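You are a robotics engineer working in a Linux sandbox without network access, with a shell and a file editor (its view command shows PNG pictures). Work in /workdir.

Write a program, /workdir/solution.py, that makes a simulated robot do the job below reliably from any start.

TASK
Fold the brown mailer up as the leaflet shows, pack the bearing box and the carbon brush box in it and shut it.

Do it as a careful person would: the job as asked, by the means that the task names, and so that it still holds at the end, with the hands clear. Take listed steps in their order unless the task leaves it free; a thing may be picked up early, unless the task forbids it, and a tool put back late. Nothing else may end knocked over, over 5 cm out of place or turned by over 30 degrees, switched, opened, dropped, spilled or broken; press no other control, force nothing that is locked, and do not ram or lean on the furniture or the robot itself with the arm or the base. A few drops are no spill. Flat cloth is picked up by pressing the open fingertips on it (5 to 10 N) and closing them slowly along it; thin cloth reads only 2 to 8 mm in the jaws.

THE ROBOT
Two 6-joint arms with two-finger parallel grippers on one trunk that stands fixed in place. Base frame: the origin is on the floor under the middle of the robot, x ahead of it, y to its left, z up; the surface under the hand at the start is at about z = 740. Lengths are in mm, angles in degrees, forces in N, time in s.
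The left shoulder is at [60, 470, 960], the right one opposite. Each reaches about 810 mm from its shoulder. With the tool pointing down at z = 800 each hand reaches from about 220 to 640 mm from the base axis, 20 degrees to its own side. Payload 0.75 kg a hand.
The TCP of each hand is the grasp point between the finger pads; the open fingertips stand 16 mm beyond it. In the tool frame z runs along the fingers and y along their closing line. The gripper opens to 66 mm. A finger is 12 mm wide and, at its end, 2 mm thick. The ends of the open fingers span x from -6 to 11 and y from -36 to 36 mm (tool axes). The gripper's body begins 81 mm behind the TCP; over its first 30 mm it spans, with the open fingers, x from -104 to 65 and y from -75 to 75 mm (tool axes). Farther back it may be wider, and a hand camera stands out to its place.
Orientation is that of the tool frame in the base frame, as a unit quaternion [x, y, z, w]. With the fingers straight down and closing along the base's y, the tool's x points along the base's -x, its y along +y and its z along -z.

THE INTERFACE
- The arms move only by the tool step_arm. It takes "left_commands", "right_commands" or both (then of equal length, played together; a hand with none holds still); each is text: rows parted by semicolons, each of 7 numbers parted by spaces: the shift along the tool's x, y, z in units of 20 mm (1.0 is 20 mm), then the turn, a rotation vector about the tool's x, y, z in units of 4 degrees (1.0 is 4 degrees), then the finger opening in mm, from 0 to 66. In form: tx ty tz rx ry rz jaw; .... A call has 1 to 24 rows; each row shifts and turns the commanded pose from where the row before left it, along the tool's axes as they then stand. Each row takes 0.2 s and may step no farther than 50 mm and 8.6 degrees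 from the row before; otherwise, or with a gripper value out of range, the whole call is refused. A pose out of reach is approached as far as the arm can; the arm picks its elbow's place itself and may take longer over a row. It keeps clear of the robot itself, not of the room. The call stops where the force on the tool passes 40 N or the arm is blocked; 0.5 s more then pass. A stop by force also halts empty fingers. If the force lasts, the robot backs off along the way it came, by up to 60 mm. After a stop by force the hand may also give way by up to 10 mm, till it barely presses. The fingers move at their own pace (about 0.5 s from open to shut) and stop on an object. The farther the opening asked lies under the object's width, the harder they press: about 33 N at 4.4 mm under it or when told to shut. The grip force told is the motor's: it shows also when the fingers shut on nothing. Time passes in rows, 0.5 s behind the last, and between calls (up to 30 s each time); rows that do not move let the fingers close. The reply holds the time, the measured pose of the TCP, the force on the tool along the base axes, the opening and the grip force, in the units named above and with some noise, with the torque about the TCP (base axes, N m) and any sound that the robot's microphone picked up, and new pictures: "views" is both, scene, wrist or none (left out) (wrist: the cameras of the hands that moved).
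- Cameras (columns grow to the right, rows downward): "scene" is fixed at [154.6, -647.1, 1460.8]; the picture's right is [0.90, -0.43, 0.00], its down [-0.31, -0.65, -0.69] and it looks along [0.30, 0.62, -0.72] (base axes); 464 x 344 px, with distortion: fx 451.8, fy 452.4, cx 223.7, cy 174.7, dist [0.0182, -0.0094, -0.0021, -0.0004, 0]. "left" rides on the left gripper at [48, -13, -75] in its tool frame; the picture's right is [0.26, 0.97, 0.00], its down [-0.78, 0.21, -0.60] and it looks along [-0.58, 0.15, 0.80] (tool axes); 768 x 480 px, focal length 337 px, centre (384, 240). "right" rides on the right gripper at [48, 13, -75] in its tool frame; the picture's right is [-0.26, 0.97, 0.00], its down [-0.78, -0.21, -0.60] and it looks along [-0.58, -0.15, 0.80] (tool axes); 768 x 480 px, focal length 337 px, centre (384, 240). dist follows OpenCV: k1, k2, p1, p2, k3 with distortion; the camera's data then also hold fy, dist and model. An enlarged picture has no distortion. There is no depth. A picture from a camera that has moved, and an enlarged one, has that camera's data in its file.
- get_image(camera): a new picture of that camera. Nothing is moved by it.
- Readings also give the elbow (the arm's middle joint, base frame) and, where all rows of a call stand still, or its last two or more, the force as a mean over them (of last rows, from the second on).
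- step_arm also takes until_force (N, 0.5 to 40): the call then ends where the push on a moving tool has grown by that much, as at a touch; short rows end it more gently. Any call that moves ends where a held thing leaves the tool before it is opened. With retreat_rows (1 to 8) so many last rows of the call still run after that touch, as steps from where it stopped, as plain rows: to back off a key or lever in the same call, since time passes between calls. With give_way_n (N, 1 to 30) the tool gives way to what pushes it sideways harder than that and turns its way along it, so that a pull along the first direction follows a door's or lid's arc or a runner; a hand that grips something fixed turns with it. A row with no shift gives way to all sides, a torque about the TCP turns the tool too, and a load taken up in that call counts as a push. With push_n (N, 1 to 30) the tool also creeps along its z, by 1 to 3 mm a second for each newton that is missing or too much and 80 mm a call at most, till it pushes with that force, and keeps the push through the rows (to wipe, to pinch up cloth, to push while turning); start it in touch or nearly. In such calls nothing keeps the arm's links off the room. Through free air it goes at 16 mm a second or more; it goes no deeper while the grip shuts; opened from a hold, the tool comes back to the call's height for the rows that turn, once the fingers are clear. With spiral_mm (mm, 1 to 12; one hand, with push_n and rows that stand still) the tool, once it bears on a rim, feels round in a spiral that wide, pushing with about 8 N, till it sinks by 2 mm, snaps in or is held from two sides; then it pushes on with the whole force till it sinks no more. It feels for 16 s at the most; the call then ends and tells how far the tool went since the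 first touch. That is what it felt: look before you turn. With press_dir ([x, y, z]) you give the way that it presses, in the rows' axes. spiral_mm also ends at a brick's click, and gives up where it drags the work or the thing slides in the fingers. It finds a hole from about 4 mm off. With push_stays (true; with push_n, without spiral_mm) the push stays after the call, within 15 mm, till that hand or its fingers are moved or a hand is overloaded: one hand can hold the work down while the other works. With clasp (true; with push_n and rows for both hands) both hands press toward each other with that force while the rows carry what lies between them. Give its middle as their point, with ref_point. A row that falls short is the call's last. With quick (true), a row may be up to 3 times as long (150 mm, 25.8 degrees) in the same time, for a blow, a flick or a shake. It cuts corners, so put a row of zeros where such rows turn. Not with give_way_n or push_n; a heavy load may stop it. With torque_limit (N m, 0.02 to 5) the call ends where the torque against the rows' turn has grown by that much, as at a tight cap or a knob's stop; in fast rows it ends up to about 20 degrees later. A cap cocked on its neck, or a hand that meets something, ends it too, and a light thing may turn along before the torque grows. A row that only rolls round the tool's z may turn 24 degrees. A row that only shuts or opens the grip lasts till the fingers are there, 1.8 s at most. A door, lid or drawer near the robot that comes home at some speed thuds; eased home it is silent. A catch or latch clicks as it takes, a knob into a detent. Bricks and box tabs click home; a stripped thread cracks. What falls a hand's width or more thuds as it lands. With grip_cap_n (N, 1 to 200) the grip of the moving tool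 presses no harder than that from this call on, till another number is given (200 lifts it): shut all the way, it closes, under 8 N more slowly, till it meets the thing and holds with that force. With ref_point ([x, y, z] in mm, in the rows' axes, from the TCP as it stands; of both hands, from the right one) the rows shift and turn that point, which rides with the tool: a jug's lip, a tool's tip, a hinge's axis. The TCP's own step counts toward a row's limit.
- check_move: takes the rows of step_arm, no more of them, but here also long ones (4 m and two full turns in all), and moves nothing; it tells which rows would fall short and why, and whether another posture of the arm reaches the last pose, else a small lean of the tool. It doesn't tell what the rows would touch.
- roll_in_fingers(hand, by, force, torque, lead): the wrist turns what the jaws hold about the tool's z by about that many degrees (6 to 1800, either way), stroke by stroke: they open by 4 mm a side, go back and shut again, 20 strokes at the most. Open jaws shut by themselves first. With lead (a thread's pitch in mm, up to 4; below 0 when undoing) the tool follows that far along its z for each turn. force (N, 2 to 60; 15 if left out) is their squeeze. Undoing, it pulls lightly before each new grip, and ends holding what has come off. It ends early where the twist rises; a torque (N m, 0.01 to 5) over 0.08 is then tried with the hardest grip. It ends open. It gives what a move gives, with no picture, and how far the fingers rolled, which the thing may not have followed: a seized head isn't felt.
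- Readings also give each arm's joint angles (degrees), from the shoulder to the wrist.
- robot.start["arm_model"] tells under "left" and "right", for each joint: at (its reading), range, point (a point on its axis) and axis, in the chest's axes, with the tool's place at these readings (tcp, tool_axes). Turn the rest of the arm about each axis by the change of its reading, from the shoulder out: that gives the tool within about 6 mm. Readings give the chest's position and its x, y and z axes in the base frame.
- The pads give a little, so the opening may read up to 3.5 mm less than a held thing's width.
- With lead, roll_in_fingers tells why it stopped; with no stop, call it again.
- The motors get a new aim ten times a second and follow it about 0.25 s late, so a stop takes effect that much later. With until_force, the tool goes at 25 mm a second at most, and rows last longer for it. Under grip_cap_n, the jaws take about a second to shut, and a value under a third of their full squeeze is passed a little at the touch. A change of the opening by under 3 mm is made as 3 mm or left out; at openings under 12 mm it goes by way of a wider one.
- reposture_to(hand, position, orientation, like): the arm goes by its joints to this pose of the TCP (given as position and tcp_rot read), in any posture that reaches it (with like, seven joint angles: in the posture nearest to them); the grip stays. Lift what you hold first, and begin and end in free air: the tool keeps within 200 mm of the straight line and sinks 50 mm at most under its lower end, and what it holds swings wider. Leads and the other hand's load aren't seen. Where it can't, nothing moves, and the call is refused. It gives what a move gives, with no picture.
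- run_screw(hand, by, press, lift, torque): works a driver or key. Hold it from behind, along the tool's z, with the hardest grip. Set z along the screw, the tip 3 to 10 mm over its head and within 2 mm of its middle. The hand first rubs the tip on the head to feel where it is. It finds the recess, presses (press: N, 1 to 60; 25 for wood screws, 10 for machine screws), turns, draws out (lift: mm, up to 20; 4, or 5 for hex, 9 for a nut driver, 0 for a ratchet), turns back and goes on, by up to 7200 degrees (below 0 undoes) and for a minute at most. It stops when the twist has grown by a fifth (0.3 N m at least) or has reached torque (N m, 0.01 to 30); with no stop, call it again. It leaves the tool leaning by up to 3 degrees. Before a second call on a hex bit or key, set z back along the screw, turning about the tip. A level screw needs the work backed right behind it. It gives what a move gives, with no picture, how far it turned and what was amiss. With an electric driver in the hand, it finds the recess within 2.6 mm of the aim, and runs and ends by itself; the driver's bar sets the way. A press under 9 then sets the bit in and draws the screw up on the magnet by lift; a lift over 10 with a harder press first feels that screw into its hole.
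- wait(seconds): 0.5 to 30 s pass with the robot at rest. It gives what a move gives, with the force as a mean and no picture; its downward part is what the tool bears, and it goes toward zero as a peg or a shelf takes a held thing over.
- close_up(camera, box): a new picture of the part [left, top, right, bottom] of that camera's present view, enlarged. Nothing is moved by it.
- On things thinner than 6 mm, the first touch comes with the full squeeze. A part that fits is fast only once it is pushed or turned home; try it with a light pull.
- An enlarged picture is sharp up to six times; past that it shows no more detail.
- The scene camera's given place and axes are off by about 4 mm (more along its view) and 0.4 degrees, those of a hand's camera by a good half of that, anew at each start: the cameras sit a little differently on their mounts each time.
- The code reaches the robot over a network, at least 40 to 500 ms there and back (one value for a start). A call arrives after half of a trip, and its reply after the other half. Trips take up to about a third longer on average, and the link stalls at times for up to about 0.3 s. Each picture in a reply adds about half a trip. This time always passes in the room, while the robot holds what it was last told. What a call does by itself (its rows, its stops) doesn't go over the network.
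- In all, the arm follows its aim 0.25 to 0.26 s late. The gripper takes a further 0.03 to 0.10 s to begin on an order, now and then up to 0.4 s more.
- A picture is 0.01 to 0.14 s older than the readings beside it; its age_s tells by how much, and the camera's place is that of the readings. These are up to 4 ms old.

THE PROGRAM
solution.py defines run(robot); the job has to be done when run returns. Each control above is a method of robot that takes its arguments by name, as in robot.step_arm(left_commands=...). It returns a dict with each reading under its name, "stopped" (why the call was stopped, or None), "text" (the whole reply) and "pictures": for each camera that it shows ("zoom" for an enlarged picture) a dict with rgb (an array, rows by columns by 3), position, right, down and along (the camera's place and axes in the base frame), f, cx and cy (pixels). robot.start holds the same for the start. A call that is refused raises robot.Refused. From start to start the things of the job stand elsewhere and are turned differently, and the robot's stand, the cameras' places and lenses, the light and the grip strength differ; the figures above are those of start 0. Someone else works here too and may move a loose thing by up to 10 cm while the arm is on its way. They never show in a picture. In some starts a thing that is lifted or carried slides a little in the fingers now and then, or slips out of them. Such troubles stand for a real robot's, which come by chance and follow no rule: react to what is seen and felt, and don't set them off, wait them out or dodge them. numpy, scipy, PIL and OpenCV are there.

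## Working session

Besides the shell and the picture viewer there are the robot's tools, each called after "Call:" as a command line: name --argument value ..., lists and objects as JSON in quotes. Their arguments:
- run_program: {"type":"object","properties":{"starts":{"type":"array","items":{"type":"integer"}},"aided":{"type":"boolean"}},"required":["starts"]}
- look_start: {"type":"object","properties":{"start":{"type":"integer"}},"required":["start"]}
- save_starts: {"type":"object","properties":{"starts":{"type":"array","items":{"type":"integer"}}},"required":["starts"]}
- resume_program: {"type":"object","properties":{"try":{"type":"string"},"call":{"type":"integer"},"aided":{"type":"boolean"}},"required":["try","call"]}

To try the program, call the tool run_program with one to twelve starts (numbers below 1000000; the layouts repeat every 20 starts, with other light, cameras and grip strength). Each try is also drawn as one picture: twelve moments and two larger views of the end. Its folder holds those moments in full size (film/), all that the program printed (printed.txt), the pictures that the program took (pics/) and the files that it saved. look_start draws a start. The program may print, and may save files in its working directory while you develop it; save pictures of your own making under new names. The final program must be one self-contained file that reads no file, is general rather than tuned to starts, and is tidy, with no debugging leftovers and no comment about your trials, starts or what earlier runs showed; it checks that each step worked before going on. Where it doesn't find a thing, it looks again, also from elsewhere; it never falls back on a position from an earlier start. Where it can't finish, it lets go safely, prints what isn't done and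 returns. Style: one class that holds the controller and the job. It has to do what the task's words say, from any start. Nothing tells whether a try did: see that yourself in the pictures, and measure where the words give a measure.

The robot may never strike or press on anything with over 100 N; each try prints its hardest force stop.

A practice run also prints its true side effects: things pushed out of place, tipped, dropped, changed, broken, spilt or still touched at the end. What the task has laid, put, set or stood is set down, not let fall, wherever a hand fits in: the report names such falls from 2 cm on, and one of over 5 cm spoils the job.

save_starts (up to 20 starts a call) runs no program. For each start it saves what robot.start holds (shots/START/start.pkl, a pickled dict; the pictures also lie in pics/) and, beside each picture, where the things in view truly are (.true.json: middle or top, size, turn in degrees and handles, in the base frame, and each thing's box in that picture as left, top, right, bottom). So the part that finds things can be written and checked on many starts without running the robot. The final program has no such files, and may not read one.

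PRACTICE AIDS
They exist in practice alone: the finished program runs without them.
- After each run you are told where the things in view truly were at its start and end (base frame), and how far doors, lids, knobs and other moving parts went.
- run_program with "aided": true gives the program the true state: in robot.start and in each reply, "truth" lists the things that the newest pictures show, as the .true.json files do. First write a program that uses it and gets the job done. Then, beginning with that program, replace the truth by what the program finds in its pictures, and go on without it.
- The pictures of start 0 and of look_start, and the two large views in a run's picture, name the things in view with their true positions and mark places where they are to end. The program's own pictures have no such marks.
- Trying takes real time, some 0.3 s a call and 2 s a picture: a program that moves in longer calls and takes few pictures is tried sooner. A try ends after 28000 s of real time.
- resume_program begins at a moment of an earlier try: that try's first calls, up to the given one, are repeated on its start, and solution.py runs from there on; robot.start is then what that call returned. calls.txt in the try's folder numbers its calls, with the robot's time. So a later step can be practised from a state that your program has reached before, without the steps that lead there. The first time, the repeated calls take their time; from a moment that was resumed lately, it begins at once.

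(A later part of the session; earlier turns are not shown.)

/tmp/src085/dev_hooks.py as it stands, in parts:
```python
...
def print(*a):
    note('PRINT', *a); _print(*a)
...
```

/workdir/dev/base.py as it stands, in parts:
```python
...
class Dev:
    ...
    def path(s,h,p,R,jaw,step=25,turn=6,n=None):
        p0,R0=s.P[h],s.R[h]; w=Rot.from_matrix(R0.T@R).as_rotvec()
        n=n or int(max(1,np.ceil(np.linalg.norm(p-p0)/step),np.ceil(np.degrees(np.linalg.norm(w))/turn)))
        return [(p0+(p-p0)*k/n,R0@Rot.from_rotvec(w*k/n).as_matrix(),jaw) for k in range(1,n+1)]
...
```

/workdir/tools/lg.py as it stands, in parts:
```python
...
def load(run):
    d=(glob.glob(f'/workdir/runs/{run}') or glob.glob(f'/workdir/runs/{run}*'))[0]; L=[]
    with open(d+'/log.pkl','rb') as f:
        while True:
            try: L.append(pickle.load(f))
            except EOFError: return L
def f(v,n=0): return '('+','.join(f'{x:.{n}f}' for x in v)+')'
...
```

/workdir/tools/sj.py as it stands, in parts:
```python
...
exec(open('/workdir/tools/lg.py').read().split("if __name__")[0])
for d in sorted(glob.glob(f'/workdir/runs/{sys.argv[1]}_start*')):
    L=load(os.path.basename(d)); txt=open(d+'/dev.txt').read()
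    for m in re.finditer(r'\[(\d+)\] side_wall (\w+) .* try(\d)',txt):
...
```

```bash
cd /workdir; python3 tools/lg.py 085_start41 717 729 | cut -c1-150; echo; python3 tools/lg.py 085_start44 591 604 | cut -c1-150; python3 - <<'E'
exec(open('/workdir/tools/lg.py').read().split("if __name__")[0])
for run,a,b in (('085_start41',717,727),('085_start44',591,602)):
    for e in load(run):
        if a<=e['n']<=b and e['name'] in('reposture_to','step_arm'): print(e['n'],e['name'][:4],f(e['reply']['left_joint angles']),f(e['reply']['right_joint angles']))
E
```

```text
717 1014 step l(-90,-10,17) e(0.1,0.8,2.2) F(-1,2,20) p(0,0,-16) j3/8.5 g25  
718 1016 step l(-90,-12,12) e(-0.2,-0.6,-2.9) F(4,4,-2) p(0,0,0) j30/30.2 g0  
719 1017 step l(-91,-12,98) e(-1.1,-1.0,-2.3) F(-0,-1,-3) p(0,0,0) j30/30.2 g0  
720 1019 step r(27,-22,18) e(-0.7,3.2,1.4) F(-2,2,-2) p(0,0,0) j0/0.0 g18  
721 1020 step r(52,-30,120) e(0.9,0.9,-0.9) F(-1,2,-3) p(0,0,0) j0/0.0 g17  
722 1024 repo l(-228,-39,266) e(-0.1,-0.1,-0.6) F(2,2,-0) p(0,0,0) j30/30.2 g0  
723 1025 step l(-229,-40,266) e(-0.6,-1.2,-0.6) F(0,2,-1) p(0,0,0) j66/65.9 g0  
724 1027 repo r(226,-47,268) e(-0.3,0.7,1.8) F(-0,4,-1) p(0,0,0) j0/0.0 g17  
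725 1029 step r(227,-48,268) e(0.4,-0.4,1.4) F(-1,3,-1) p(0,0,0) j66/65.9 g0  

591 988 step l(-91,-10,16) e(-0.6,1.3,0.7) F(4,5,19) p(0,0,-16) j3/8.7 g24  
592 989 step l(-91,-10,13) e(-0.6,0.8,-2.0) F(4,4,-2) p(0,0,0) j30/30.5 g0  
593 991 step l(-91,-9,98) e(-1.1,1.5,-1.8) F(-1,-1,-1) p(0,0,0) j30/30.5 g0  
594 993 step r(28,-23,18) e(-0.5,2.0,1.3) F(-3,3,-2) p(0,0,0) j0/0.0 g26  
595 994 step r(53,-31,118) e(1.8,-1.0,-2.1) F(-1,1,-2) p(0,0,0) j0/0.0 g26  
596 998 repo l(-230,-29,265) e(-0.3,1.4,-1.3) F(-0,4,-2) p(0,0,0) j30/30.5 g0  
597 999 step l(-230,-29,265) e(-1.2,1.1,-1.1) F(1,4,-2) p(0,0,0) j66/66.0 g0  
598 1001 repo r(150,-55,171) e(-0.7,0.1,0.6) F(-3,2,-2) p(0,0,0) j0/0.0 g25  
599 1005 repo r(226,-53,266) e(0.5,0.2,0.0) F(-1,3,-2) p(0,0,0) j0/0.0 g26  
600 1007 step r(226,-53,266) e(0.5,-0.5,0.2) F(-1,3,0) p(0,0,0) j66/65.9 g0  
717 step (52,45,0,77,-3,65,-125) (52,40,0,92,17,31,126)
718 step (51,43,0,81,-1,60,-127) (52,40,0,92,17,31,126)
719 step (51,35,0,79,-1,71,-128) (52,40,0,92,17,31,126)
720 step (51,35,0,78,-1,72,-128) (52,39,0,92,17,32,128)
721 step (51,35,0,78,-1,72,-128) (51,24,0,95,14,44,131)
722 repo (13,-12,0,143,-83,-49,-131) (51,24,0,95,13,44,131)
723 step (13,-12,0,143,-83,-49,-131) (51,24,0,95,13,44,131)
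724 repo (13,-12,0,143,-83,-49,-131) (11,-12,0,143,95,57,51)
725 step (13,-12,0,143,-83,-49,-131) (11,-12,0,143,95,58,51)
591 step (52,43,0,80,-1,59,-121) (51,40,0,92,18,30,128)
592 step (51,42,0,84,2,54,-123) (51,40,0,92,18,30,128)
593 step (50,33,0,81,2,65,-124) (51,40,0,92,18,30,128)
594 step (50,33,0,81,2,66,-124) (51,39,0,92,17,32,130)
595 step (50,33,0,81,2,66,-124) (50,25,0,95,14,44,133)
596 repo (11,-12,0,143,98,56,52) (50,25,0,95,14,44,133)
597 step (11,-12,0,143,98,56,52) (50,25,0,95,14,44,133)
598 repo (11,-12,0,143,98,55,52) (42,6,0,112,16,46,124)
599 repo (11,-12,0,143,98,56,52) (12,-12,0,144,-83,-56,-126)
600 step (11,-12,0,143,98,56,52) (12,-13,0,144,-83,-56,-126)
```

```bash
cd /workdir; cat > tools/moved.py <<'E'
"""moved.py RUN [mm] : ops after which the mailer had moved"""
import sys,glob,re
for d in sorted(glob.glob(f'/workdir/runs/{sys.argv[1]}_start*')):
    last=None; op=None; out=[]
    for l in open(d+'/dev.txt'):
        m=re.match(r'\[(\d+)\] (.*) try(\d)',l)
        if m: op=m[1]+':'+' '.join(m[2].split()[:2])+m[3]
        m=re.match(r'\s+look \d+ t\d+ \((-?\d+),(-?\d+),(-?\d+)\)',l)
        if m:
            p=[int(x) for x in m.groups()]
            if last and not re.search('drag|shift|calib|start_',op):
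                g=[a-b for a,b in zip(p,last)]
                if max(abs(g[0]),abs(g[1]),2*abs(g[2]))>=float(sys.argv[2]): out.append(f'{op}{tuple(g)}'.replace(' ','_',1).replace(' ',''))
            last=p
    print(d[-2:],*out)
E
python3 tools/moved.py 085 7; python3 tools/moved.py 084 7;  python3 - <<'E'
import re
exec(open('/workdir/tools/lg.py').read().split("if __name__")[0])
import os
for d in sorted(glob.glob('/workdir/runs/085_start*'))+['/workdir/runs/084_start9']:
    L=load(os.path.basename(d)); txt=open(d+'/dev.txt').read()
    for m in re.finditer(r'\[(\d+)\] side_wall (left) .* try(\d)\n(?:[^\[]*?)look (\d+)',txt):
        E=[e for e in L if int(m[4])-12<=e['n']<=int(m[4]) and e['name']=='reposture_to']
        print(d[-2:],m[3],*[e['args']['hand'][0]+f(np.array(e['args']['like'])[4:]) for e in E])
E
```

```text
40
41 689:side_wall_left1(14,14,-8)
42
43 411:back_wall_right0(14,7,8) 464:back_wall_right1(10,6,5) 647:side_wall_left1(9,8,-6)
44
45
46 775:tuck_T0(11,0,4)
48
49
52
54
56
t1
30 962:shut_L0(24,-2,3)
31 542:back_wall_right0(-8,5,-3)
33 582:back_wall_right0(-19,29,-10) 909:side_wall_right2(0,7,2) 962:side_wall_right3(3,7,2)
34
36 505:lift_lid_right0(1,5,4)
37
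38 611:front_wall_right0(17,8,9)
39 341:front_wall_right0(4,3,4)
t5
t8
t9 612:front_wall_left0(-8,-3,-2) 719:back_wall_right0(-21,30,-11) 972:side_wall_left1(20,20,-10)
40 0 l(1,66,-133) l(-81,-53,-131) r(93,58,53)
41 0 l(-96,-50,-110) l(-84,-50,-131) r(96,56,51)
41 1 l(-83,-49,-131) r(95,57,51)
42 0 l(-2,66,-136) l(-84,-52,-134) r(91,59,48)
43 0 l(-80,-52,-133) r(95,60,50)
43 1 l(-79,-51,-133) r(94,61,50)
43 2 l(4,82,-130) l(-80,-52,-133) r(13,56,131) r(95,60,50)
43 3 l(1,66,-136) l(-80,-51,-133) r(74,81,90) r(95,61,50)
44 0 l(98,56,52) r(16,46,124) r(-83,-56,-126)
45 0 l(-1,67,-137) l(-82,-52,-135) r(94,59,51)
46 0 l(1,65,-131) l(-81,-53,-128) r(97,61,52)
48 0 l(95,55,48) r(96,54,52)
49 0 l(-2,65,-132) l(-83,-52,-130) r(90,54,48)
52 0 l(96,58,50) r(18,48,121) r(-82,-54,-128)
54 0 l(-3,64,-133) l(-86,-54,-131) r(96,57,50)
56 0 l(-1,65,-132) l(-83,-54,-130) r(89,59,50)
t9 0 l(-82,-52,-130) r(6,51,132) r(89,54,48)
t9 1 l(-83,-52,-130) r(7,52,130) r(90,54,47)
```

```bash
cd /workdir; cat tools/g2.py; cat /tmp/b.py; grep -n "def keys_from" -A8 src/1_head.py; cat tools/ed.py
```

```text
"""geometry checks on the src program"""
import sys,glob,pickle
exec(''.join(open(f).read() for f in sorted(glob.glob('/workdir/src/[0-9]_*.py'))))
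np.set_printoptions(suppress=True,precision=1,linewidth=200)
def hexa(lo,hi,step):
    lo,hi=np.array(lo,float),np.array(hi,float); P=[]
    n=max(1,int(abs(hi[4]-lo[4])/step))
    for k in range(n+1):
        x0,x1,y0,y1,z=lo+(hi-lo)*k/n
        xs=np.linspace(x0,x1,int((x1-x0)/step)+2); ys=np.linspace(y0,y1,int((y1-y0)/step)+2)
        P+=[(x,y,z) for i,x in enumerate(xs) for j,y in enumerate(ys) if k in(0,n) or i in(0,len(xs)-1) or j in(0,len(ys)-1)]
    return np.array(P)
SEC=[(-.5,10,0,1.7,16),(-4,12,.9,5.8,6),(-10,17,2.2,12,-10),(-18,23,4,21,-30),(-27,29,5,26,-50),(-27,29,5,30,-72)]
FT=hexa(SEC[0],SEC[2],3); FF=np.concatenate([hexa(a,b,5) for a,b in zip(SEC[2:],SEC[3:])])
def bx(x0,x1,y0,y1,z0,z1,step=7): return hexa((x0,x1,y0,y1,z0),(x0,x1,y0,y1,z1),step)
GB=dict(rail=bx(-30,30,-75,75,-72,-103),cam=bx(38,65,-28,28,-68,-98),d405=np.r_[bx(-118,-60,-21,21,-93,-140,10),bx(-60,-30,-15,15,-90,-125,10)],wrist=bx(-35,35,-38,38,-103,-215,12))
def parts(jaw):
    d=dict(GB); o=vec(0,jaw/2,0); d['tip']=np.r_[FT+o,(FT+o)*[1,-1,1]]; d['fing']=np.r_[FF+o,(FF+o)*[1,-1,1]]; return d
DF={}
for n,(_,_,_,c) in MAILER['panels'].items():
    I=np.ones((1400,1400),np.uint8); cv2.fillPoly(I,[np.round(c[:,:2]*2+700).astype(np.int32)],0); DF[n]=cv2.distanceTransform(I,cv2.DIST_L2,5)/2
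def sh(n): return ''.join(w[0] for w in n.split()) if ' ' in n else n
def dist(W,n,G):
    q=apply(inverse(G),W); u=np.clip(np.round(q[:,:2]*2+700).astype(int),0,1399); return np.hypot(DF[n][u[:,1],u[:,0]],q[:,2]-1.5).min()-1.5
def clear(T,jaw,angles,names=None):
    F=fold(angles); out={}
    for k,P in parts(jaw).items():
        W=apply(T,P); out[k,'table']=W[:,2].min()
        for n,G in F.items():
            if names is None or n in names: out[k,sh(n)]=dist(W,n,G)
    return out
def text(c,lim=8): return ' '.join(f'{a}-{b}:{v:.0f}' for (a,b),v in sorted(c.items(),key=lambda e:e[1]) if v<lim and not(a in('tip','fing') and b in('table','floor') and v>1))
def offline(x,y,yaw):
    s=MailerPacker(type('R',(),dict(start=pickle.load(open('/workdir/shots/17/start.pkl','rb'))))); s.box=on_bench(x,y,yaw); return s
def joints_along(s,hand,path,margin=0):
    q=s.posture(hand,path,margin); out=[]
    for w in path:
        q=None if q is None else s.solve(hand,w[0],q,-30); out.append(q)
    return out
def f(v,n=0): return 'None' if v is None else '('+','.join(f'{x:.{n}f}' for x in v)+')'
__name__='x'; exec(open('/tmp/a.py').read())
def show(keys,n=2):
    for r in [r for a,b in zip(keys,keys[1:]) for r in np.linspace(a,b,n+1)[:-1]]+[keys[-1]]: score(*r,True)
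    print()
show([(33,108,92,20,73,0),(55,110,74,24,82,-35),(75,88,58,30,82,-25),(100,70,46,38,70,0),(122,60,34,38,58,0),(137,52,26,32,48,0),(151,47,24,22,40,0)])
show([(151,47,24,22,40,0),(140,50,35,28,45,0),(110,55,45,34,58,0),(70,60,60,32,70,0),(65,65,200,25,55,0)],1)
show([(5,115,165,10,50,0),(5,115,119,10,50,0),(20,115,116,18,62,0),(35,110,100,28,76,0),(55,105,70,30,80,0),(75,80,45,30,76,0),(88,60,40,30,70,0),(60,70,50,30,74,0),(37,90,72,28,76,0),(36,110,170,26,72,0)],1)
show([(20,115,116,18,62,0),(35,112,100,24,76,0),(55,110,74,24,82,-35),(75,88,55,30,82,-25),(88,70,45,36,76,-10),(60,85,60,28,80,-25),(37,100,85,22,76,0),(36,110,170,22,72,0)],1)
156:def keys_from(keys, start):
157-    """The rows from where their first number passes start, led by a row for that place."""
158-    first = [np.interp(start, [key[0] for key in keys], column) for column in zip(*keys)]
159-    return [(start, *first[1:])] + [key for key in keys if key[0] > start + 3]
160-
161-
162-# -------------------------------------------------------------------- the gripper and the arms
163-
164-JOINTS = [0, 1, 3, 4, 5, 6]
def sub(p,*pairs):
    p='/workdir/src/'+p; s=open(p).read()
    for a,b in pairs:
        assert s.count(a)==1,(a,s.count(a))
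        s=s.replace(a,b)
    open(p,'w').write(s)
def block(p,start,end,new):
    """replaces from start up to (not including) end"""
    p='/workdir/src/'+p; s=open(p).read(); assert s.count(start)==1,(start,s.count(start)); i=s.index(start); j=s.index(end,i+1) if end else len(s)
    open(p,'w').write(s[:i]+new+s[j:])
```

```bash
cd /workdir; cat src/1_head.py
```

```text
"""Folds the brown mailer, packs the bearing box and the carbon brush box in it and shuts it.

Lengths are in mm, angles in degrees, forces in N. The mailer's frame has its origin under the middle of its floor,
X along its long side and Y toward its lid. Moves at the mailer are written for the right hand and mirrored for the left.
"""
import re
from contextlib import suppress
from functools import partial
from itertools import product

import cv2
import numpy as np
from scipy import ndimage

HANDS = ("left", "right")
OTHER = dict(left="right", right="left")
SIDE = dict(left=-1, right=1)
EX, EY, EZ = np.eye(3)
NO_FORCE = np.zeros(3)
TABLE = 740.0
# The edge of the robot's own stand (x and z).
STAND = 178.0, 833.0


class Failed(Exception):
    """Something did not go as meant."""


# -------------------------------------------------------------------- geometry

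def vec(*values):
    return np.array(values, float)


def unit(v):
    return np.asarray(v, float) / np.linalg.norm(v)


def cos_sin(degrees):
    return np.cos(np.radians(degrees)), np.sin(np.radians(degrees))


def wrap(degrees):
    return (degrees + 180) % 360 - 180


def angle_from(a, b, axis):
    return np.degrees(np.arctan2(np.cross(a, b) @ axis, a @ b))


def turn(degrees):
    """Rotation matrix of a rotation vector."""
    return cv2.Rodrigues(np.radians(np.asarray(degrees, float)))[0]


def turn_of(R):
    """Rotation vector of a rotation matrix."""
    if np.trace(R) > 2.9:
        w = vec(R[2, 1] - R[1, 2], R[0, 2] - R[2, 0], R[1, 0] - R[0, 1]) / 2
        s = np.linalg.norm(w)
        return np.degrees(w * (np.arcsin(s) / s if s > 1e-9 else 1))
    return np.degrees(cv2.Rodrigues(np.ascontiguousarray(R))[0].ravel())


def square(M):
    u, _, v = np.linalg.svd(np.asarray(M, float))
    return u @ v


def from_quaternion(q):
    q = unit(q) * (1 if q[3] >= 0 else -1)
    s = np.linalg.norm(q[:3])
    return turn(q[:3] / max(s, 1e-12) * np.degrees(2 * np.arctan2(s, q[3])))


def to_quaternion(R):
    w = np.radians(turn_of(R))
    a = np.linalg.norm(w)
    return np.r_[w / max(a, 1e-12) * np.sin(a / 2), np.cos(a / 2)]


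def frame(R=np.eye(3), p=(0, 0, 0)):
    T = np.eye(4)
    T[:3, :3], T[:3, 3] = R, p
    return T


def on_bench(x, y, yaw):
    return frame(turn(EZ * yaw), (x, y, TABLE))


def place_of(T):
    return T[0, 3], T[1, 3], np.degrees(np.arctan2(T[1, 0], T[0, 0]))


def nudge(x):
    """Frame of a shift x[:3] and a turn x[3:6]."""
    return frame(turn(x[3:6]), x[:3])


def offset_of(T):
    return np.r_[T[:3, 3], turn_of(T[:3, :3])]


def inverse(T):
    return frame(T[:3, :3].T, -T[:3, :3].T @ T[:3, 3])


def apply(T, points):
    return np.asarray(points, float) @ T[:3, :3].T + T[:3, 3]


def about(axis, point, degrees):
    R = turn(axis * degrees)
    return frame(R, point - R @ point)


def blend(A, B, f):
    return frame(A[:3, :3] @ turn(f * turn_of(A[:3, :3].T @ B[:3, :3])), A[:3, 3] + f * (B[:3, 3] - A[:3, 3]))


def near(A, B, mm, degrees):
    gap = offset_of(inverse(A) @ B)
    return np.linalg.norm(gap[:3] / mm) < 1 and np.linalg.norm(gap[3:]) < degrees


def heading(azimuth, tilt):
    """Direction that leans by tilt from straight down toward azimuth."""
    (c, s), (down, out) = cos_sin(azimuth), cos_sin(tilt)
    return vec(out * c, out * s, -down)


def lean(azimuth, tilt):
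    """Way of the fingers when the wrist lies toward azimuth from their tips, tilt from straight above."""
    return heading(azimuth + 180, tilt)


def aim(z, x):
    """Axes with z as given and x as near as can be to the one given."""
    y = unit(np.cross(z, x))
    return np.stack([np.cross(y, unit(z)), y, unit(z)], 1)


def above(waypoint, up, back=0):
    """The waypoint raised, and drawn back along the fingers, without its push."""
    return frame(p=up * EZ) @ waypoint[0] @ frame(p=-back * EZ), waypoint[1], NO_FORCE


def looking(hand, eye, target, up):
    """Waypoint from which the hand's camera, at eye and on top, sees the target between the open fingertips."""
    mount = MOUNT[hand][:3, 3]
    R = aim(np.subtract(target, eye), up) @ aim(TIP - mount, EX).T
    return frame(R, eye - R @ mount), 66, NO_FORCE


def keys_from(keys, start):
    """The rows from where their first number passes start, led by a row for that place."""
    first = [np.interp(start, [key[0] for key in keys], column) for column in zip(*keys)]
    return [(start, *first[1:])] + [key for key in keys if key[0] > start + 3]


# -------------------------------------------------------------------- the gripper and the arms

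JOINTS = [0, 1, 3, 4, 5, 6]
TIP = vec(5, 0, 16)
WRIST = vec(0, 0, -184)
# The gripper as blocks in the tool's frame (x, y and z from and to): fingers, rail, two cameras and wrist.
BLOCKS = np.array([(-8, 16, -40, 40, -10, 16), (-27, 29, -60, 60, -72, -10), (-30, 30, -75, 75, -103, -72),
                   (38, 65, -28, 28, -98, -68), (-118, -30, -21, 21, -140, -90), (-35, 35, -38, 38, -215, -103)], float)
SHELL = np.array([(x, y, z) for b in BLOCKS
                  for x in np.linspace(*b[:2], 3) for y in np.linspace(*b[2:4], 4) for z in np.linspace(*b[4:], 3)])
BODY = SHELL[72:180]
MOUNT = {hand: frame(aim([-0.5777, -0.1548 * s, 0.8014], [-0.2588 * s, 0.9659, 0]), [47.6, 12.8 * s, -74.5])
         for hand, s in SIDE.items()}
# Spread of an arm's errors: joint zeros, foot, camera mount, length of upper arm and forearm.
ARM_SPREAD = np.r_[1.5, 1.0, 1.0, 3, 3, 3, 4, 4, 4, 0.5, 0.5, 0.5, 3, 3, 3, 0.25, 0.25, 0.25, 1.5, 1.5]
# How far each joint sags and how far its friction holds it back: unloaded, and for each N m of load.
SAG = np.array([[0, 0.135, 0, 0, 0, -0.1], [0, 0.136, 0.074, 0.54, 0.26, 3.7]])
FRICTION = np.array([[0.19, 0.546, 0.46, 0.2, 0.23, 0.23], [0, 0.066, 0, 0, 0.08, 0]])
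# Stiffness of the joints, N m a degree.
STIFFNESS = np.radians([130.0, 265.0, 250.0, 60.0, 115.0, 30.0])
# The force reading, friction included, that a push is kept under.
MOST_READING = 36.0
# From where the right camera views the blank to calibrate its arm: the eye, the spot that it sees from the blank's
# middle, and the azimuth of the picture's top.
VANTAGES = [((450, -300, 290), (-30, -90), 135), ((230, -270, 170), (-30, 0), 165), ((340, -40, 170), (90, -30), -165),
            ((260, -50, 190), (90, -90), -60), ((270, -210, 170), (90, -90), -30), ((280, 70, 290), (90, -30), 30),
            ((400, 10, 160), (-30, 0), 30), ((450, -260, 150), (-30, 0), -75)]


# -------------------------------------------------------------------- the things

BOARD = 3.0
# The right half of the blank: for each panel the one it hangs on, a point of its crease, the way it lies from there,
# and its outline.
HALF_BLANK = {
    "floor": (None, (0, 0), (0, 0), [(93.2, -56.5), (93.2, 56.5)]),
    "front": ("floor", (0, -56.5), (0, -1), [(2, -100.7), (7.6, -103.8), (10.8, -111.4), (90, -111.4), (90, -56.5)]),
    "back": ("floor", (0, 56.5), (0, 1), [(90, 56.5), (90, 111.7)]),
    "lid": ("back", (0, 111.7), (0, 1), [(82, 111.7), (82, 221.1)]),
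    "tuck": ("lid", (0, 221.1), (0, 1), [(77.3, 221.1), (77.3, 247.5), (75.6, 256), (70.8, 263), (63.7, 267.8), (55.3, 269.8)]),
    "wing": ("lid", (82, 0), (1, 0), [(82, 114.3), (89, 115.3), (96, 118.5), (104, 125.5), (114, 137), (127.5, 160.5),
                                      (127.5, 198), (82, 214.5)]),
    "front ear": ("front", (90, 0), (1, 0), [(90, -109), (116.5, -107.5), (142, -93.5), (142, -63.5), (138, -59.6), (90, -59.6)]),
    "back ear": ("back", (90, 0), (1, 0), [(90, 59.6), (138, 59.6), (142, 63.5), (142, 93.5), (116.5, 107.5), (90, 109)]),
    "outer": ("floor", (93.2, 0), (1, 0), [(93.2, -57.7), (148.3, -57.7), (148.3, 57.7), (93.2, 57.7)]),
    "top": ("outer", (148.3, 0), (1, 0), [(148.3, -54), (155.1, -53.6), (155.1, 53.6), (148.3, 54)]),
    "inner": ("top", (155.1, 0), (1, 0), [(155.1, -53.6), (207.4, -50.7), (207.4, -41), (210.2, -40), (210.2, -20), (207.4, -19),
                                          (207.4, 19), (210.2, 20), (210.2, 40), (207.4, 41), (207.4, 50.7), (155.1, 53.6)]),
}


def blank_panels():
    """All panels by name, each after the one it hangs on: (parent, point of the crease, its axis, outline)."""
    panels = {}
    for name, (parent, point, way, outline) in HALF_BLANK.items():
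        right = np.array([(x, y, 0.63 * BOARD) for x, y in outline])
        left = (right * (-1, 1, 1))[::-1]
        if not way[0]:
            panels[name] = parent, vec(*point, BOARD / 2), np.cross((*way, 0), EZ), np.r_[right, left]
            continue
        for hand, corners in zip(HANDS, (left, right)):
            panels[f"{hand} {name}"] = (parent if parent in panels else f"{hand} {parent}",
                                        vec(SIDE[hand] * point[0], 0, BOARD / 2), -SIDE[hand] * EY, corners)
    return panels


def make_shape(panels, thickness, colour):
    """A thing of hinged slabs, with its corners, points along its edges and points all over it, each led by its slab's number."""
    names, corners, edges, spots = list(panels), [], [], []
    carries = np.eye(len(names))
    for k, (parent, _, _, outline) in enumerate(panels.values()):
        if parent:
            carries[k] += carries[names.index(parent)]
        middle = outline.mean(0)
        for a, b in zip(outline, np.roll(outline, -1, 0)):
            length = np.linalg.norm(b - a)
            n = max(1, int(length / 4))
            corners.append((k, *a))
            edges += [(k, *(a + (b - a) * (i + 0.5) / n), *unit(b - a)) for i in range(n)]
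            spots += [(k, *(middle + (p - middle) * f)) for p in np.linspace(a, b, int(length / 22) + 2)[1:] for f in (0.5, 1)]
    return dict(panels=panels, thickness=thickness, colour=colour, carries=carries,
                corners=np.array(corners), edges=np.array(edges), spots=np.array(spots))


def small_box(width, length, height, colour):
    outline = np.array([(x * width, y * length, height) for x, y in ((1, -1), (1, 1), (-1, 1), (-1, -1))]) / 2
    return make_shape({"body": (None, np.zeros(3), np.zeros(3), outline)}, height, colour) | dict(size=vec(width, length, height))


MAILER = make_shape(blank_panels(), BOARD, "brown")
# For each small box its shape, the hand on whose side it lies and its place on the mailer's floor.
GOODS = {"bearing box": (small_box(52, 52, 18, "blue"), "left", (-27, 3)),
         "carbon brush box": (small_box(42, 85, 17, "orange"), "right", (34, 4))}


def fold(angles, shape=MAILER):
    """For each panel, the frame that takes it from the flat blank to where these angles of the creases put it."""
    frames = {}
    for name, (parent, point, axis, _) in shape["panels"].items():
        frames[name] = frames[parent] @ about(axis, point, angles.get(name, 0.0)) if parent else np.eye(4)
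    return frames


def placed(frames, rows):
    """The points in rows, each moved by the frame whose number leads its row."""
    T = np.array(list(frames))[rows[:, 0].astype(int)]
    return np.einsum("nij,nj->ni", T[:, :3, :3], rows[:, 1:4]) + T[:, :3, 3]


def surface(angles):
    return placed(fold(angles).values(), MAILER["spots"])
```

```bash
cd /workdir; for d in runs/085_start*; do echo -n "${d: -2}: "; grep -A1 -E "^\[[0-9]+\] wing" $d/dev.txt | grep look | grep -oE "(rw|lw)-?[0-9]+/[-0-9?]+" | tr '\n' ' '; echo -n " | T "; grep -A4 -E "^\[[0-9]+\] tuck" $d/dev.txt | grep look | grep -oE " T[0-9]+/[-0-9?]+" | tr '\n' ' ';  echo -n " | ears "; grep -A1 -E "^\[[0-9]+\] ears" $d/dev.txt | grep look | grep -oE "[lr][fb]e-?[0-9]+/[-0-9?]+" | tr '\n' ' '; echo; done; cat tools/creases.py
```

```text
40: rw90/89 lw93/91  | T  T62/64  | ears lfe86/91 lbe96/88 rfe94/92 rbe102/91 
41: rw92/90 lw91/87  | T  T65/67  | ears lfe74/? lbe92/? rfe112/92 rbe98/? 
42: rw89/88 lw92/88  | T  T63/64  | ears lfe78/90 lbe95/86 rfe103/91 rbe93/87 
43:  | T  | ears lfe67/89 lbe93/89 rfe86/91 rbe87/88 
44: rw88/88 lw79/84  | T  T63/65  | ears lfe89/92 lbe91/? rfe88/90 rbe97/? 
45: rw93/87 lw88/89 rw93/87  | T  | ears lfe98/90 lbe92/86 rfe82/91 rbe96/91 
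46: rw92/87 lw90/89  | T  | ears lfe92/90 lbe92/87 rfe87/93 rbe96/90 
48: rw74/90 rw77/90 rw76/92 rw75/92  | T  T60/62  | ears lfe66/? lbe90/? rfe85/? rbe88/? 
49: rw103/90 lw24/25 rw103/90 lw85/89 rw101/90  | T  T64/64  | ears lfe91/89 lbe94/90 rfe85/90 rbe92/89 
52: rw83/87 lw92/89 rw83/87  | T  T60/62  | ears lfe67/? lbe95/? rfe-1/-26 rfe87/90 rbe92/? 
54: rw87/85 lw91/89  | T  T61/63  | ears lfe83/91 lbe92/89 rfe88/90 rbe96/88 
56: rw93/90 lw94/90  | T  T64/66  | ears lfe90/93 lbe99/89 lfe88/93 rfe81/91 rbe93/88 
"""creases.py RUN [names]: one line for each start_crease"""
import sys,re; A=sys.argv[1:]; sys.argv=['x']
exec(open('/workdir/tools/lg.py').read().split("if __name__")[0])
for d in sorted(glob.glob(f'/workdir/runs/{A[0]}*')):
    L=load(d.split('/')[-1]); txt=open(d+'/dev.txt').read()
    for m in re.finditer(r'\[(\d+)\] start_(?:crease|wall) (\w+) try(\d)(.*?)look (\d+)[^\n]*\) (.*?)\n',txt,re.S):
        if len(A)>1 and m[2] not in A[1:]: continue
        E=[e for e in L if int(m[1])<e['n']<int(m[5]) and e['name']=='step_arm']
        h='left' if 'left_commands' in E[0]['args'] else 'right'
        P=[e for e in E if e['force'][h][2]<-15 and e['force'][h][:2].any()]
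        if not P: continue
        B=inverse(P[0]['box']); seat=[e for e in E if abs(e['force'][h][2]+4)<.1][0]
        er=lambda e:B[:3,:3]@apply(e['tool'][h]-e['aimed'][h],TIP)
        ro=lambda e:(B[:3,:3]@turn_of(e['tool'][h][:3,:3]@e['aimed'][h][:3,:3].T))
        print(d[-2:].strip('t'),m[2],m[3],h[0],'x',f((B@P[0]['tool'][h])[:3,0]),'q4',int(P[0]['goal'][h][3]),'seat',f(er(seat),1),'n',len(P),'w',' '.join(f"{e['reply'][h+'_grip_width']:.1f}" for e in P[:6]),'g',f"{P[0]['reply'][h+'_finger_force']:.0f}",'Fz',' '.join(f"{e['reply'][h+'_force'][2]:.0f}" for e in P[:5]),'e',f(er(P[min(2,len(P)-1)])),f(ro(P[min(2,len(P)-1)]),1),m[6][:9])
```

```bash
cd /workdir; sed -i 's/start_(?:crease|wall)/start_(?:crease|wall|back|front|side)(?: left| right)?/' tools/creases.py; python3 tools/creases.py 085 F | cut -c1-200
```

```text
40 F 0 r x (-1,-0,-0) q4 -2 seat (1.4,-5.1,-0.5) n 12 w 65.3 65.1 64.9 64.7 64.4 64.0 g 10 Fz 23 17 16 16 16 e (2,1,-1) (0.3,-0.1,0.7) F16/? li2
41 F 0 l x (1,-0,0) q4 -2 seat (-0.1,-7.8,-0.2) n 8 w 63.8 63.1 63.0 62.9 62.4 62.2 g 9 Fz 19 17 19 19 19 e (-2,0,-0) (0.3,0.3,-0.4) F5/?
41 F 1 l x (1,-0,-0) q4 -2 seat (-1.7,-3.9,-0.1) n 14 w 65.0 64.5 64.4 64.1 63.7 63.3 g 7 Fz 20 22 20 20 18 e (-4,0,-0) (0.4,0.5,-0.3) F27/?
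42 F 0 r x (-1,-0,0) q4 -5 seat (0.4,-6.2,-0.8) n 10 w 65.3 65.1 64.9 64.7 64.3 62.8 g 7 Fz 23 16 16 18 19 e (1,0,-1) (0.1,-0.0,0.7) F9/?
42 F 1 r x (-1,-0,0) q4 -5 seat (0.5,-5.9,-0.6) n 12 w 65.5 65.1 64.9 64.3 63.8 63.2 g 8 Fz 22 17 18 17 18 e (1,1,-1) (0.6,0.0,0.5) F28/?
43 F 0 r x (-1,-0,0) q4 0 seat (0.2,-7.7,-0.3) n 10 w 64.4 64.1 63.8 63.8 63.3 63.0 g 10 Fz 19 19 22 18 18 e (1,0,-0) (0.4,0.0,0.5) F10/?
43 F 1 r x (-1,-0,-0) q4 0 seat (1.0,-8.5,-0.2) n 14 w 61.6 61.3 61.0 60.5 60.2 59.9 g 7 Fz 20 20 18 18 20 e (2,-1,-0) (0.5,-0.2,0.9) ROCKED F3
44 F 0 l x (1,-0,-0) q4 0 seat (0.9,-5.7,-0.1) n 14 w 64.9 64.7 64.4 64.2 63.8 61.6 g 7 Fz 22 19 18 19 18 e (-0,0,-0) (0.2,0.1,-0.5) F22/?
45 F 0 r x (-1,-0,-0) q4 -1 seat (0.2,-7.0,-0.3) n 14 w 64.8 64.4 64.3 64.1 63.8 63.4 g 6 Fz 22 18 18 19 18 e (2,1,-1) (0.4,-0.4,0.5) F24/? li1
46 F 0 r x (-1,-0,-0) q4 1 seat (-0.2,-5.7,-0.7) n 7 w 64.4 64.1 64.1 63.7 60.8 59.0 g 9 Fz 20 19 16 18 17 e (2,1,-1) (0.7,-0.2,0.6) F6/?
46 F 1 r x (-1,-0,-0) q4 1 seat (0.8,-4.8,-0.9) n 14 w 64.8 64.4 64.4 64.1 63.7 63.4 g 6 Fz 22 16 16 18 16 e (2,1,-1) (0.6,-0.1,0.6) F28/?
48 F 0 l x (1,-0,-0) q4 -3 seat (-0.9,-5.0,0.1) n 6 w 65.2 65.0 64.8 64.4 62.1 57.6 g 8 Fz 22 18 19 19 19 e (-2,1,-0) (0.4,0.2,-0.4) F3/?
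48 F 1 l x (1,-0,0) q4 -3 seat (0.2,-6.7,0.4) n 7 w 65.4 65.0 64.8 64.4 64.2 63.6 g 6 Fz 19 17 17 18 18 e (-1,2,-0) (0.6,-0.1,-0.6) F5/?
48 F 2 l x (1,-0,-0) q4 -2 seat (0.2,-5.4,0.3) n 3 w 65.0 64.2 57.2 g 10 Fz 19 17 20 e (-2,-1,-0) (-0.2,0.5,-0.6) F6/?
48 F 3 l x (1,-0,-0) q4 -3 seat (-0.4,-5.7,0.3) n 5 w 65.4 65.0 64.6 62.3 58.5 g 8 Fz 22 17 17 19 16 e (-2,2,-0) (0.5,0.2,-0.7) F6/?
48 F 4 l x (1,-0,0) q4 -3 seat (-0.6,-4.5,0.5) n 7 w 64.8 64.4 64.0 63.6 63.3 62.9 g 5 Fz 23 17 17 18 19 e (-2,1,-0) (0.4,0.3,-0.7) F8/?
48 F 5 l x (1,-0,-0) q4 -3 seat (-0.0,-6.4,0.0) n 3 w 65.4 62.9 58.9 g 10 Fz 22 22 18 e (-2,0,-0) (-0.1,0.3,-0.4) F9/?
48 F 6 l x (1,-0,-0) q4 -3 seat (-0.7,-6.2,0.0) n 7 w 64.8 63.8 63.6 63.1 59.5 59.1 g 8 Fz 22 21 19 19 21 e (-1,1,-0) (0.3,0.3,-1.0) F9/?
48 F 7 l x (1,-0,-0) q4 -3 seat (0.1,-5.6,0.4) n 7 w 65.0 64.6 64.2 63.6 63.3 60.2 g 5 Fz 20 21 18 17 18 e (-2,1,0) (0.5,-0.1,-0.4) F12/?
49 F 0 r x (-1,-0,-0) q4 -6 seat (2.1,-3.9,-0.9) n 10 w 65.6 65.3 64.9 64.9 64.6 63.6 g 9 Fz 23 18 17 18 18 e (3,0,-1) (0.1,-0.4,0.8) F14/?
52 F 0 l x (1,-0,0) q4 -1 seat (0.1,-6.8,-0.1) n 7 w 64.7 64.4 64.1 63.8 63.5 59.2 g 8 Fz 19 17 16 18 18 e (-0,1,-0) (0.5,-0.1,-0.5) F4/?
52 F 1 l x (1,-0,0) q4 -1 seat (-0.8,-5.0,-0.2) n 14 w 65.0 64.7 64.4 64.1 63.8 63.5 g 7 Fz 22 16 14 15 16 e (-2,0,-0) (0.4,-0.4,-0.7) F26/?
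54 F 0 r x (-1,-0,-0) q4 0 seat (0.4,-6.4,0.2) n 7 w 64.8 64.6 64.4 64.3 63.6 62.1 g 8 Fz 21 18 19 17 17 e (1,1,-0) (0.5,-0.1,0.8) F3/?
54 F 1 r x (-1,-0,-0) q4 0 seat (0.0,-6.4,0.1) n 7 w 64.4 64.3 63.9 63.8 63.4 63.1 g 8 Fz 22 18 18 17 18 e (1,-0,0) (0.2,-0.1,0.8) F7/?
54 F 2 r x (-1,-0,-0) q4 0 seat (0.3,-7.4,0.1) n 4 w 64.8 64.4 61.0 59.3 g 11 Fz 20 19 18 20 e (1,-1,-0) (0.2,-0.2,0.6) F7/?
54 F 3 r x (-1,-0,0) q4 0 seat (0.3,-6.5,-0.1) n 7 w 65.3 64.9 64.6 64.3 59.8 59.5 g 7 Fz 23 15 16 16 18 e (1,1,-0) (0.4,0.3,0.6) F7/?
54 F 4 r x (-1,-0,0) q4 0 seat (0.2,-7.2,0.1) n 7 w 65.1 64.8 64.4 64.1 63.6 63.1 g 6 Fz 21 17 18 18 18 e (2,1,0) (0.3,0.1,0.6) F11/?
56 F 0 r x (-1,-0,0) q4 -7 seat (1.0,-5.5,-0.5) n 6 w 65.4 65.3 65.0 64.6 64.3 53.6 g 8 Fz 20 19 19 18 19 e (2,0,-1) (0.2,-0.0,0.5) F2/?
56 F 1 r x (-1,-0,0) q4 -7 seat (-0.4,-5.9,-0.4) n 14 w 65.0 64.6 64.5 64.2 63.8 63.5 g 6 Fz 22 18 19 18 18 e (1,1,-0) (0.4,0.2,0.4) F24/?
```

```bash
cd /workdir; python3 tools/creases.py 085 B li ri | cut -c1-200 | awk '{ $5="";$6=""; print }' | cut -c1-170
```

```text
40 B 0 r   q4 0 seat (2.8,1.4,-0.4) n 14 w 64.7 64.6 64.4 64.1 63.7 63.4 g 12 Fz 24 17 18 19 21 e (3,-3,-1) (-0.7,-0.1,-0.7) B16/?
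40 li 0 l   q4 2 seat (-4.9,-0.4,-0.8) n 12 w 64.7 64.6 64.4 64.2 64.0 63.6 g 8 Fz 18 16 16 17 17 e (-1,-1,-1) (-0.1,-0.2,0.3) li9/13
40 li 1 l   q4 2 seat (-5.0,-0.6,-0.9) n 12 w 63.1 62.7 62.1 61.8 61.4 60.7 g 6 Fz 20 18 19 18 18 e (-1,-2,-1) (-0.3,0.1,0.1) li22/26
40 ri 0 r   q4 1 seat (6.3,0.4,-1.0) n 12 w 64.9 64.7 64.5 64.4 64.0 63.6 g 8 Fz 19 17 16 16 17 e (1,-3,-1) (-0.1,0.1,-0.3) li22/26 r
41 B 0 l   q4 0 seat (-2.1,2.1,-0.4) n 14 w 65.0 64.7 64.5 64.3 64.0 63.6 g 12 Fz 26 18 20 21 23 e (-4,-2,-0) (-0.5,-0.1,0.5) B15/?
41 li 0 l   q4 1 seat (-1.7,-1.8,-0.4) n 14 w 64.4 64.3 64.0 63.8 63.6 63.1 g 6 Fz 18 16 18 17 18 e (-1,-1,-0) (-0.3,-0.2,0.1) li12/18
41 li 1 l   q4 1 seat (-4.9,0.5,-0.7) n 10 w 64.4 63.8 63.1 62.4 61.7 61.0 g 7 Fz 21 18 19 18 17 e (-0,-1,-0) (-0.2,-0.3,0.2) li21/25
41 ri 0 r   q4 1 seat (7.4,-0.1,-1.0) n 12 w 65.2 65.0 64.8 64.5 64.3 63.8 g 7 Fz 21 16 16 18 18 e (-0,-1,-1) (0.2,0.3,-0.4) ri13/12
41 ri 1 r   q4 1 seat (7.8,-0.3,-0.8) n 12 w 60.3 60.1 59.8 59.5 59.1 58.7 g 6 Fz 18 19 17 18 18 e (2,-1,-1) (-0.2,0.1,-0.7) ri24/25
42 B 0 r   q4 -2 seat (1.8,0.8,-0.3) n 14 w 65.1 65.1 64.7 64.5 64.3 63.8 g 9 Fz 25 18 19 20 23 e (3,-4,-1) (-0.9,-0.0,-0.8) B15/?
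42 li 0 l   q4 0 seat (-3.7,-1.0,-1.4) n 14 w 64.3 64.0 63.8 63.6 63.4 63.2 g 9 Fz 18 18 18 21 19 e (-1,-2,-1) (-0.2,0.0,0.4) li14/20
42 li 1 l   q4 0 seat (-3.0,-1.9,-1.5) n 10 w 61.1 60.5 60.1 59.4 58.8 57.5 g 8 Fz 16 19 18 21 19 e (-0,-3,-2) (-0.2,-0.0,0.3) li22/26
42 ri 0 r   q4 -1 seat (6.2,-0.2,-0.8) n 14 w 65.1 64.9 64.7 64.5 64.0 63.8 g 7 Fz 16 17 17 18 17 e (-0,-1,-1) (-0.2,0.5,-0.2) ROCKED ri
43 B 0 r   q4 2 seat (1.1,3.2,-0.1) n 14 w 65.0 64.7 64.7 64.4 64.1 63.6 g 12 Fz 22 18 20 19 21 e (2,-2,-0) (-0.4,0.0,-0.8) B17/?
43 li 0 l   q4 2 seat (-8.5,0.4,-0.7) n 14 w 61.9 61.9 61.9 61.6 61.3 61.0 g 7 Fz 18 19 18 20 20 e (-2,-2,-1) (-0.0,-0.1,0.5) li17/19
43 ri 0 r   q4 2 seat (8.8,-0.2,-0.6) n 14 w 63.8 63.8 63.6 63.3 63.0 62.7 g 6 Fz 18 19 20 20 20 e (3,-0,-0) (0.1,0.0,-0.7) ri23/22
44 B 0 l   q4 3 seat (-1.4,2.7,0.1) n 14 w 65.3 65.0 64.8 64.5 64.1 63.7 g 9 Fz 24 18 20 19 20 e (-2,-3,-1) (-0.7,0.2,0.7) B16/?
44 li 0 l   q4 3 seat (-4.2,-1.0,0.1) n 14 w 64.9 64.7 64.6 64.2 64.0 63.6 g 7 Fz 16 18 17 18 20 e (-0,-1,-0) (-0.1,-0.2,0.2) li15/19
44 ri 0 r   q4 1 seat (6.7,-0.1,-0.3) n 14 w 64.9 64.7 64.6 64.2 63.9 63.7 g 6 Fz 15 17 19 18 18 e (0,-1,-0) (-0.1,0.3,-0.3) ri20/19
45 B 0 r   q4 1 seat (1.9,2.4,-0.0) n 14 w 64.8 64.4 64.3 63.9 63.6 63.1 g 10 Fz 21 17 18 18 21 e (3,-3,-0) (-0.5,0.1,-0.5) B16/?
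45 li 0 l   q4 0 seat (-6.2,0.4,-1.5) n 13 w 63.9 63.8 63.6 63.2 63.1 62.7 g 8 Fz 17 15 18 18 17 e (-1,-1,-1) (-0.1,-0.2,0.3) li10/14
45 li 1 l   q4 0 seat (-7.3,-0.8,-1.7) n 10 w 64.8 64.3 63.8 63.2 62.7 62.1 g 6 Fz 15 18 18 18 19 e (-1,-1,-1) (-0.2,-0.2,0.3) li19/23
45 ri 0 r   q4 2 seat (4.9,-1.0,-0.7) n 14 w 65.1 64.8 64.8 64.4 64.1 63.8 g 7 Fz 19 19 19 20 20 e (1,-2,-1) (-0.3,-0.1,-0.6) ri22/22
46 B 0 r   q4 4 seat (2.2,3.2,-0.8) n 13 w 65.2 64.8 64.8 64.4 64.1 63.7 g 10 Fz 25 17 19 20 22 e (2,-2,-1) (-0.6,0.1,-0.5) B12/?
46 li 0 l   q4 2 seat (-3.7,0.1,-1.2) n 14 w 65.2 64.8 64.8 64.4 64.1 63.7 g 7 Fz 19 16 19 19 18 e (-1,-2,-1) (-0.1,-0.1,0.4) li20/21
46 ri 0 r   q4 5 seat (4.1,-1.2,-1.2) n 14 w 64.4 64.4 64.1 64.1 63.7 63.4 g 5 Fz 16 17 14 15 17 e (0,-0,-1) (0.0,0.0,-0.1) ri20/20
48 B 0 l   q4 0 seat (-1.6,3.5,0.5) n 14 w 65.0 64.6 64.4 64.0 63.8 63.5 g 11 Fz 25 16 21 22 20 e (-3,-4,-0) (-1.0,-0.2,0.9) B15/?
48 li 0 l   q4 0 seat (-4.9,-0.3,0.1) n 14 w 65.4 65.2 65.0 64.8 64.4 64.0 g 6 Fz 21 18 17 18 18 e (-0,-1,0) (-0.3,-0.0,0.3) li19/21
48 ri 0 r   q4 0 seat (1.4,-0.1,-0.3) n 14 w 65.2 65.0 64.8 64.4 64.2 63.8 g 6 Fz 16 17 20 20 20 e (1,-1,-1) (-0.3,0.1,-0.4) ROCKED ri
49 B 0 r   q4 -3 seat (1.5,1.9,-0.5) n 14 w 64.9 64.9 64.6 64.3 63.9 63.6 g 9 Fz 27 16 18 19 20 e (2,-3,-2) (-1.0,0.1,-0.8) B15/?
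49 li 0 l   q4 0 seat (-5.0,-0.0,-0.9) n 14 w 65.3 64.9 64.9 64.6 64.6 64.3 g 7 Fz 20 17 16 20 19 e (-1,-1,-1) (-0.0,-0.1,0.2) li21/21
49 ri 0 r   q4 -3 seat (3.3,0.0,-1.1) n 14 w 64.9 64.6 64.6 64.3 63.9 63.6 g 6 Fz 20 17 18 20 20 e (1,-2,-1) (-0.4,-0.0,-0.6) ROCKED ri
52 B 0 l   q4 1 seat (-2.3,2.7,0.2) n 14 w 64.7 64.4 64.4 64.1 63.8 63.5 g 12 Fz 25 17 19 20 22 e (-3,-2,-0) (-0.6,-0.2,0.6) B17/?
52 li 0 l   q4 2 seat (-9.2,-0.8,-0.5) n 14 w 63.8 63.5 63.5 63.2 62.9 62.6 g 6 Fz 16 19 20 18 20 e (-1,-1,-0) (-0.3,-0.4,0.5) li16/21
52 ri 0 r   q4 2 seat (8.4,0.8,-0.7) n 13 w 65.5 65.2 65.0 64.7 64.4 64.1 g 7 Fz 17 16 18 18 20 e (0,0,-1) (-0.1,-0.0,-0.4) li16/21 r
54 B 0 r   q4 2 seat (1.9,3.7,0.2) n 14 w 64.8 64.4 64.3 63.9 63.6 63.2 g 11 Fz 26 17 19 20 22 e (3,-2,-0) (-0.6,-0.0,-0.8) B17/?
54 li 0 l   q4 -1 seat (-6.6,-0.6,-1.0) n 14 w 65.3 64.9 64.9 64.6 64.3 63.9 g 6 Fz 17 17 19 19 19 e (-0,-1,-1) (-0.3,-0.2,0.5) li22/22
54 ri 0 r   q4 3 seat (8.0,0.5,-0.2) n 7 w 64.3 64.1 63.9 63.8 63.6 63.2 g 8 Fz 19 18 19 20 19 e (1,-2,-0) (-0.1,0.0,-0.3) ri0/0
54 ri 1 r   q4 3 seat (7.9,-0.0,-0.0) n 7 w 64.3 63.9 63.9 63.6 63.4 63.1 g 8 Fz 18 19 20 21 21 e (2,-2,-0) (-0.3,0.2,-0.8) ri0/0
54 ri 2 r   q4 2 seat (7.9,-0.2,-0.1) n 14 w 61.4 61.2 61.0 60.9 60.7 60.5 g 8 Fz 21 17 19 19 18 e (1,-1,-0) (0.1,0.2,-0.6) ROCKED ri
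56 B 0 r   q4 -4 seat (1.8,0.8,-0.4) n 14 w 65.3 65.0 64.6 64.5 64.2 63.8 g 10 Fz 25 18 19 20 20 e (2,-4,-1) (-0.7,0.3,-0.9) B14/?
56 li 0 l   q4 0 seat (-7.3,-1.7,-1.2) n 14 w 64.3 64.2 63.8 63.7 63.5 63.0 g 7 Fz 17 16 16 18 19 e (-2,-3,-1) (-0.3,0.2,0.3) li21/19
56 ri 0 r   q4 -3 seat (3.8,-0.0,-0.3) n 14 w 64.6 64.5 64.3 64.0 63.8 63.5 g 7 Fz 16 15 17 19 19 e (0,-1,-1) (-0.1,0.4,-0.3) ROCKED ri
```

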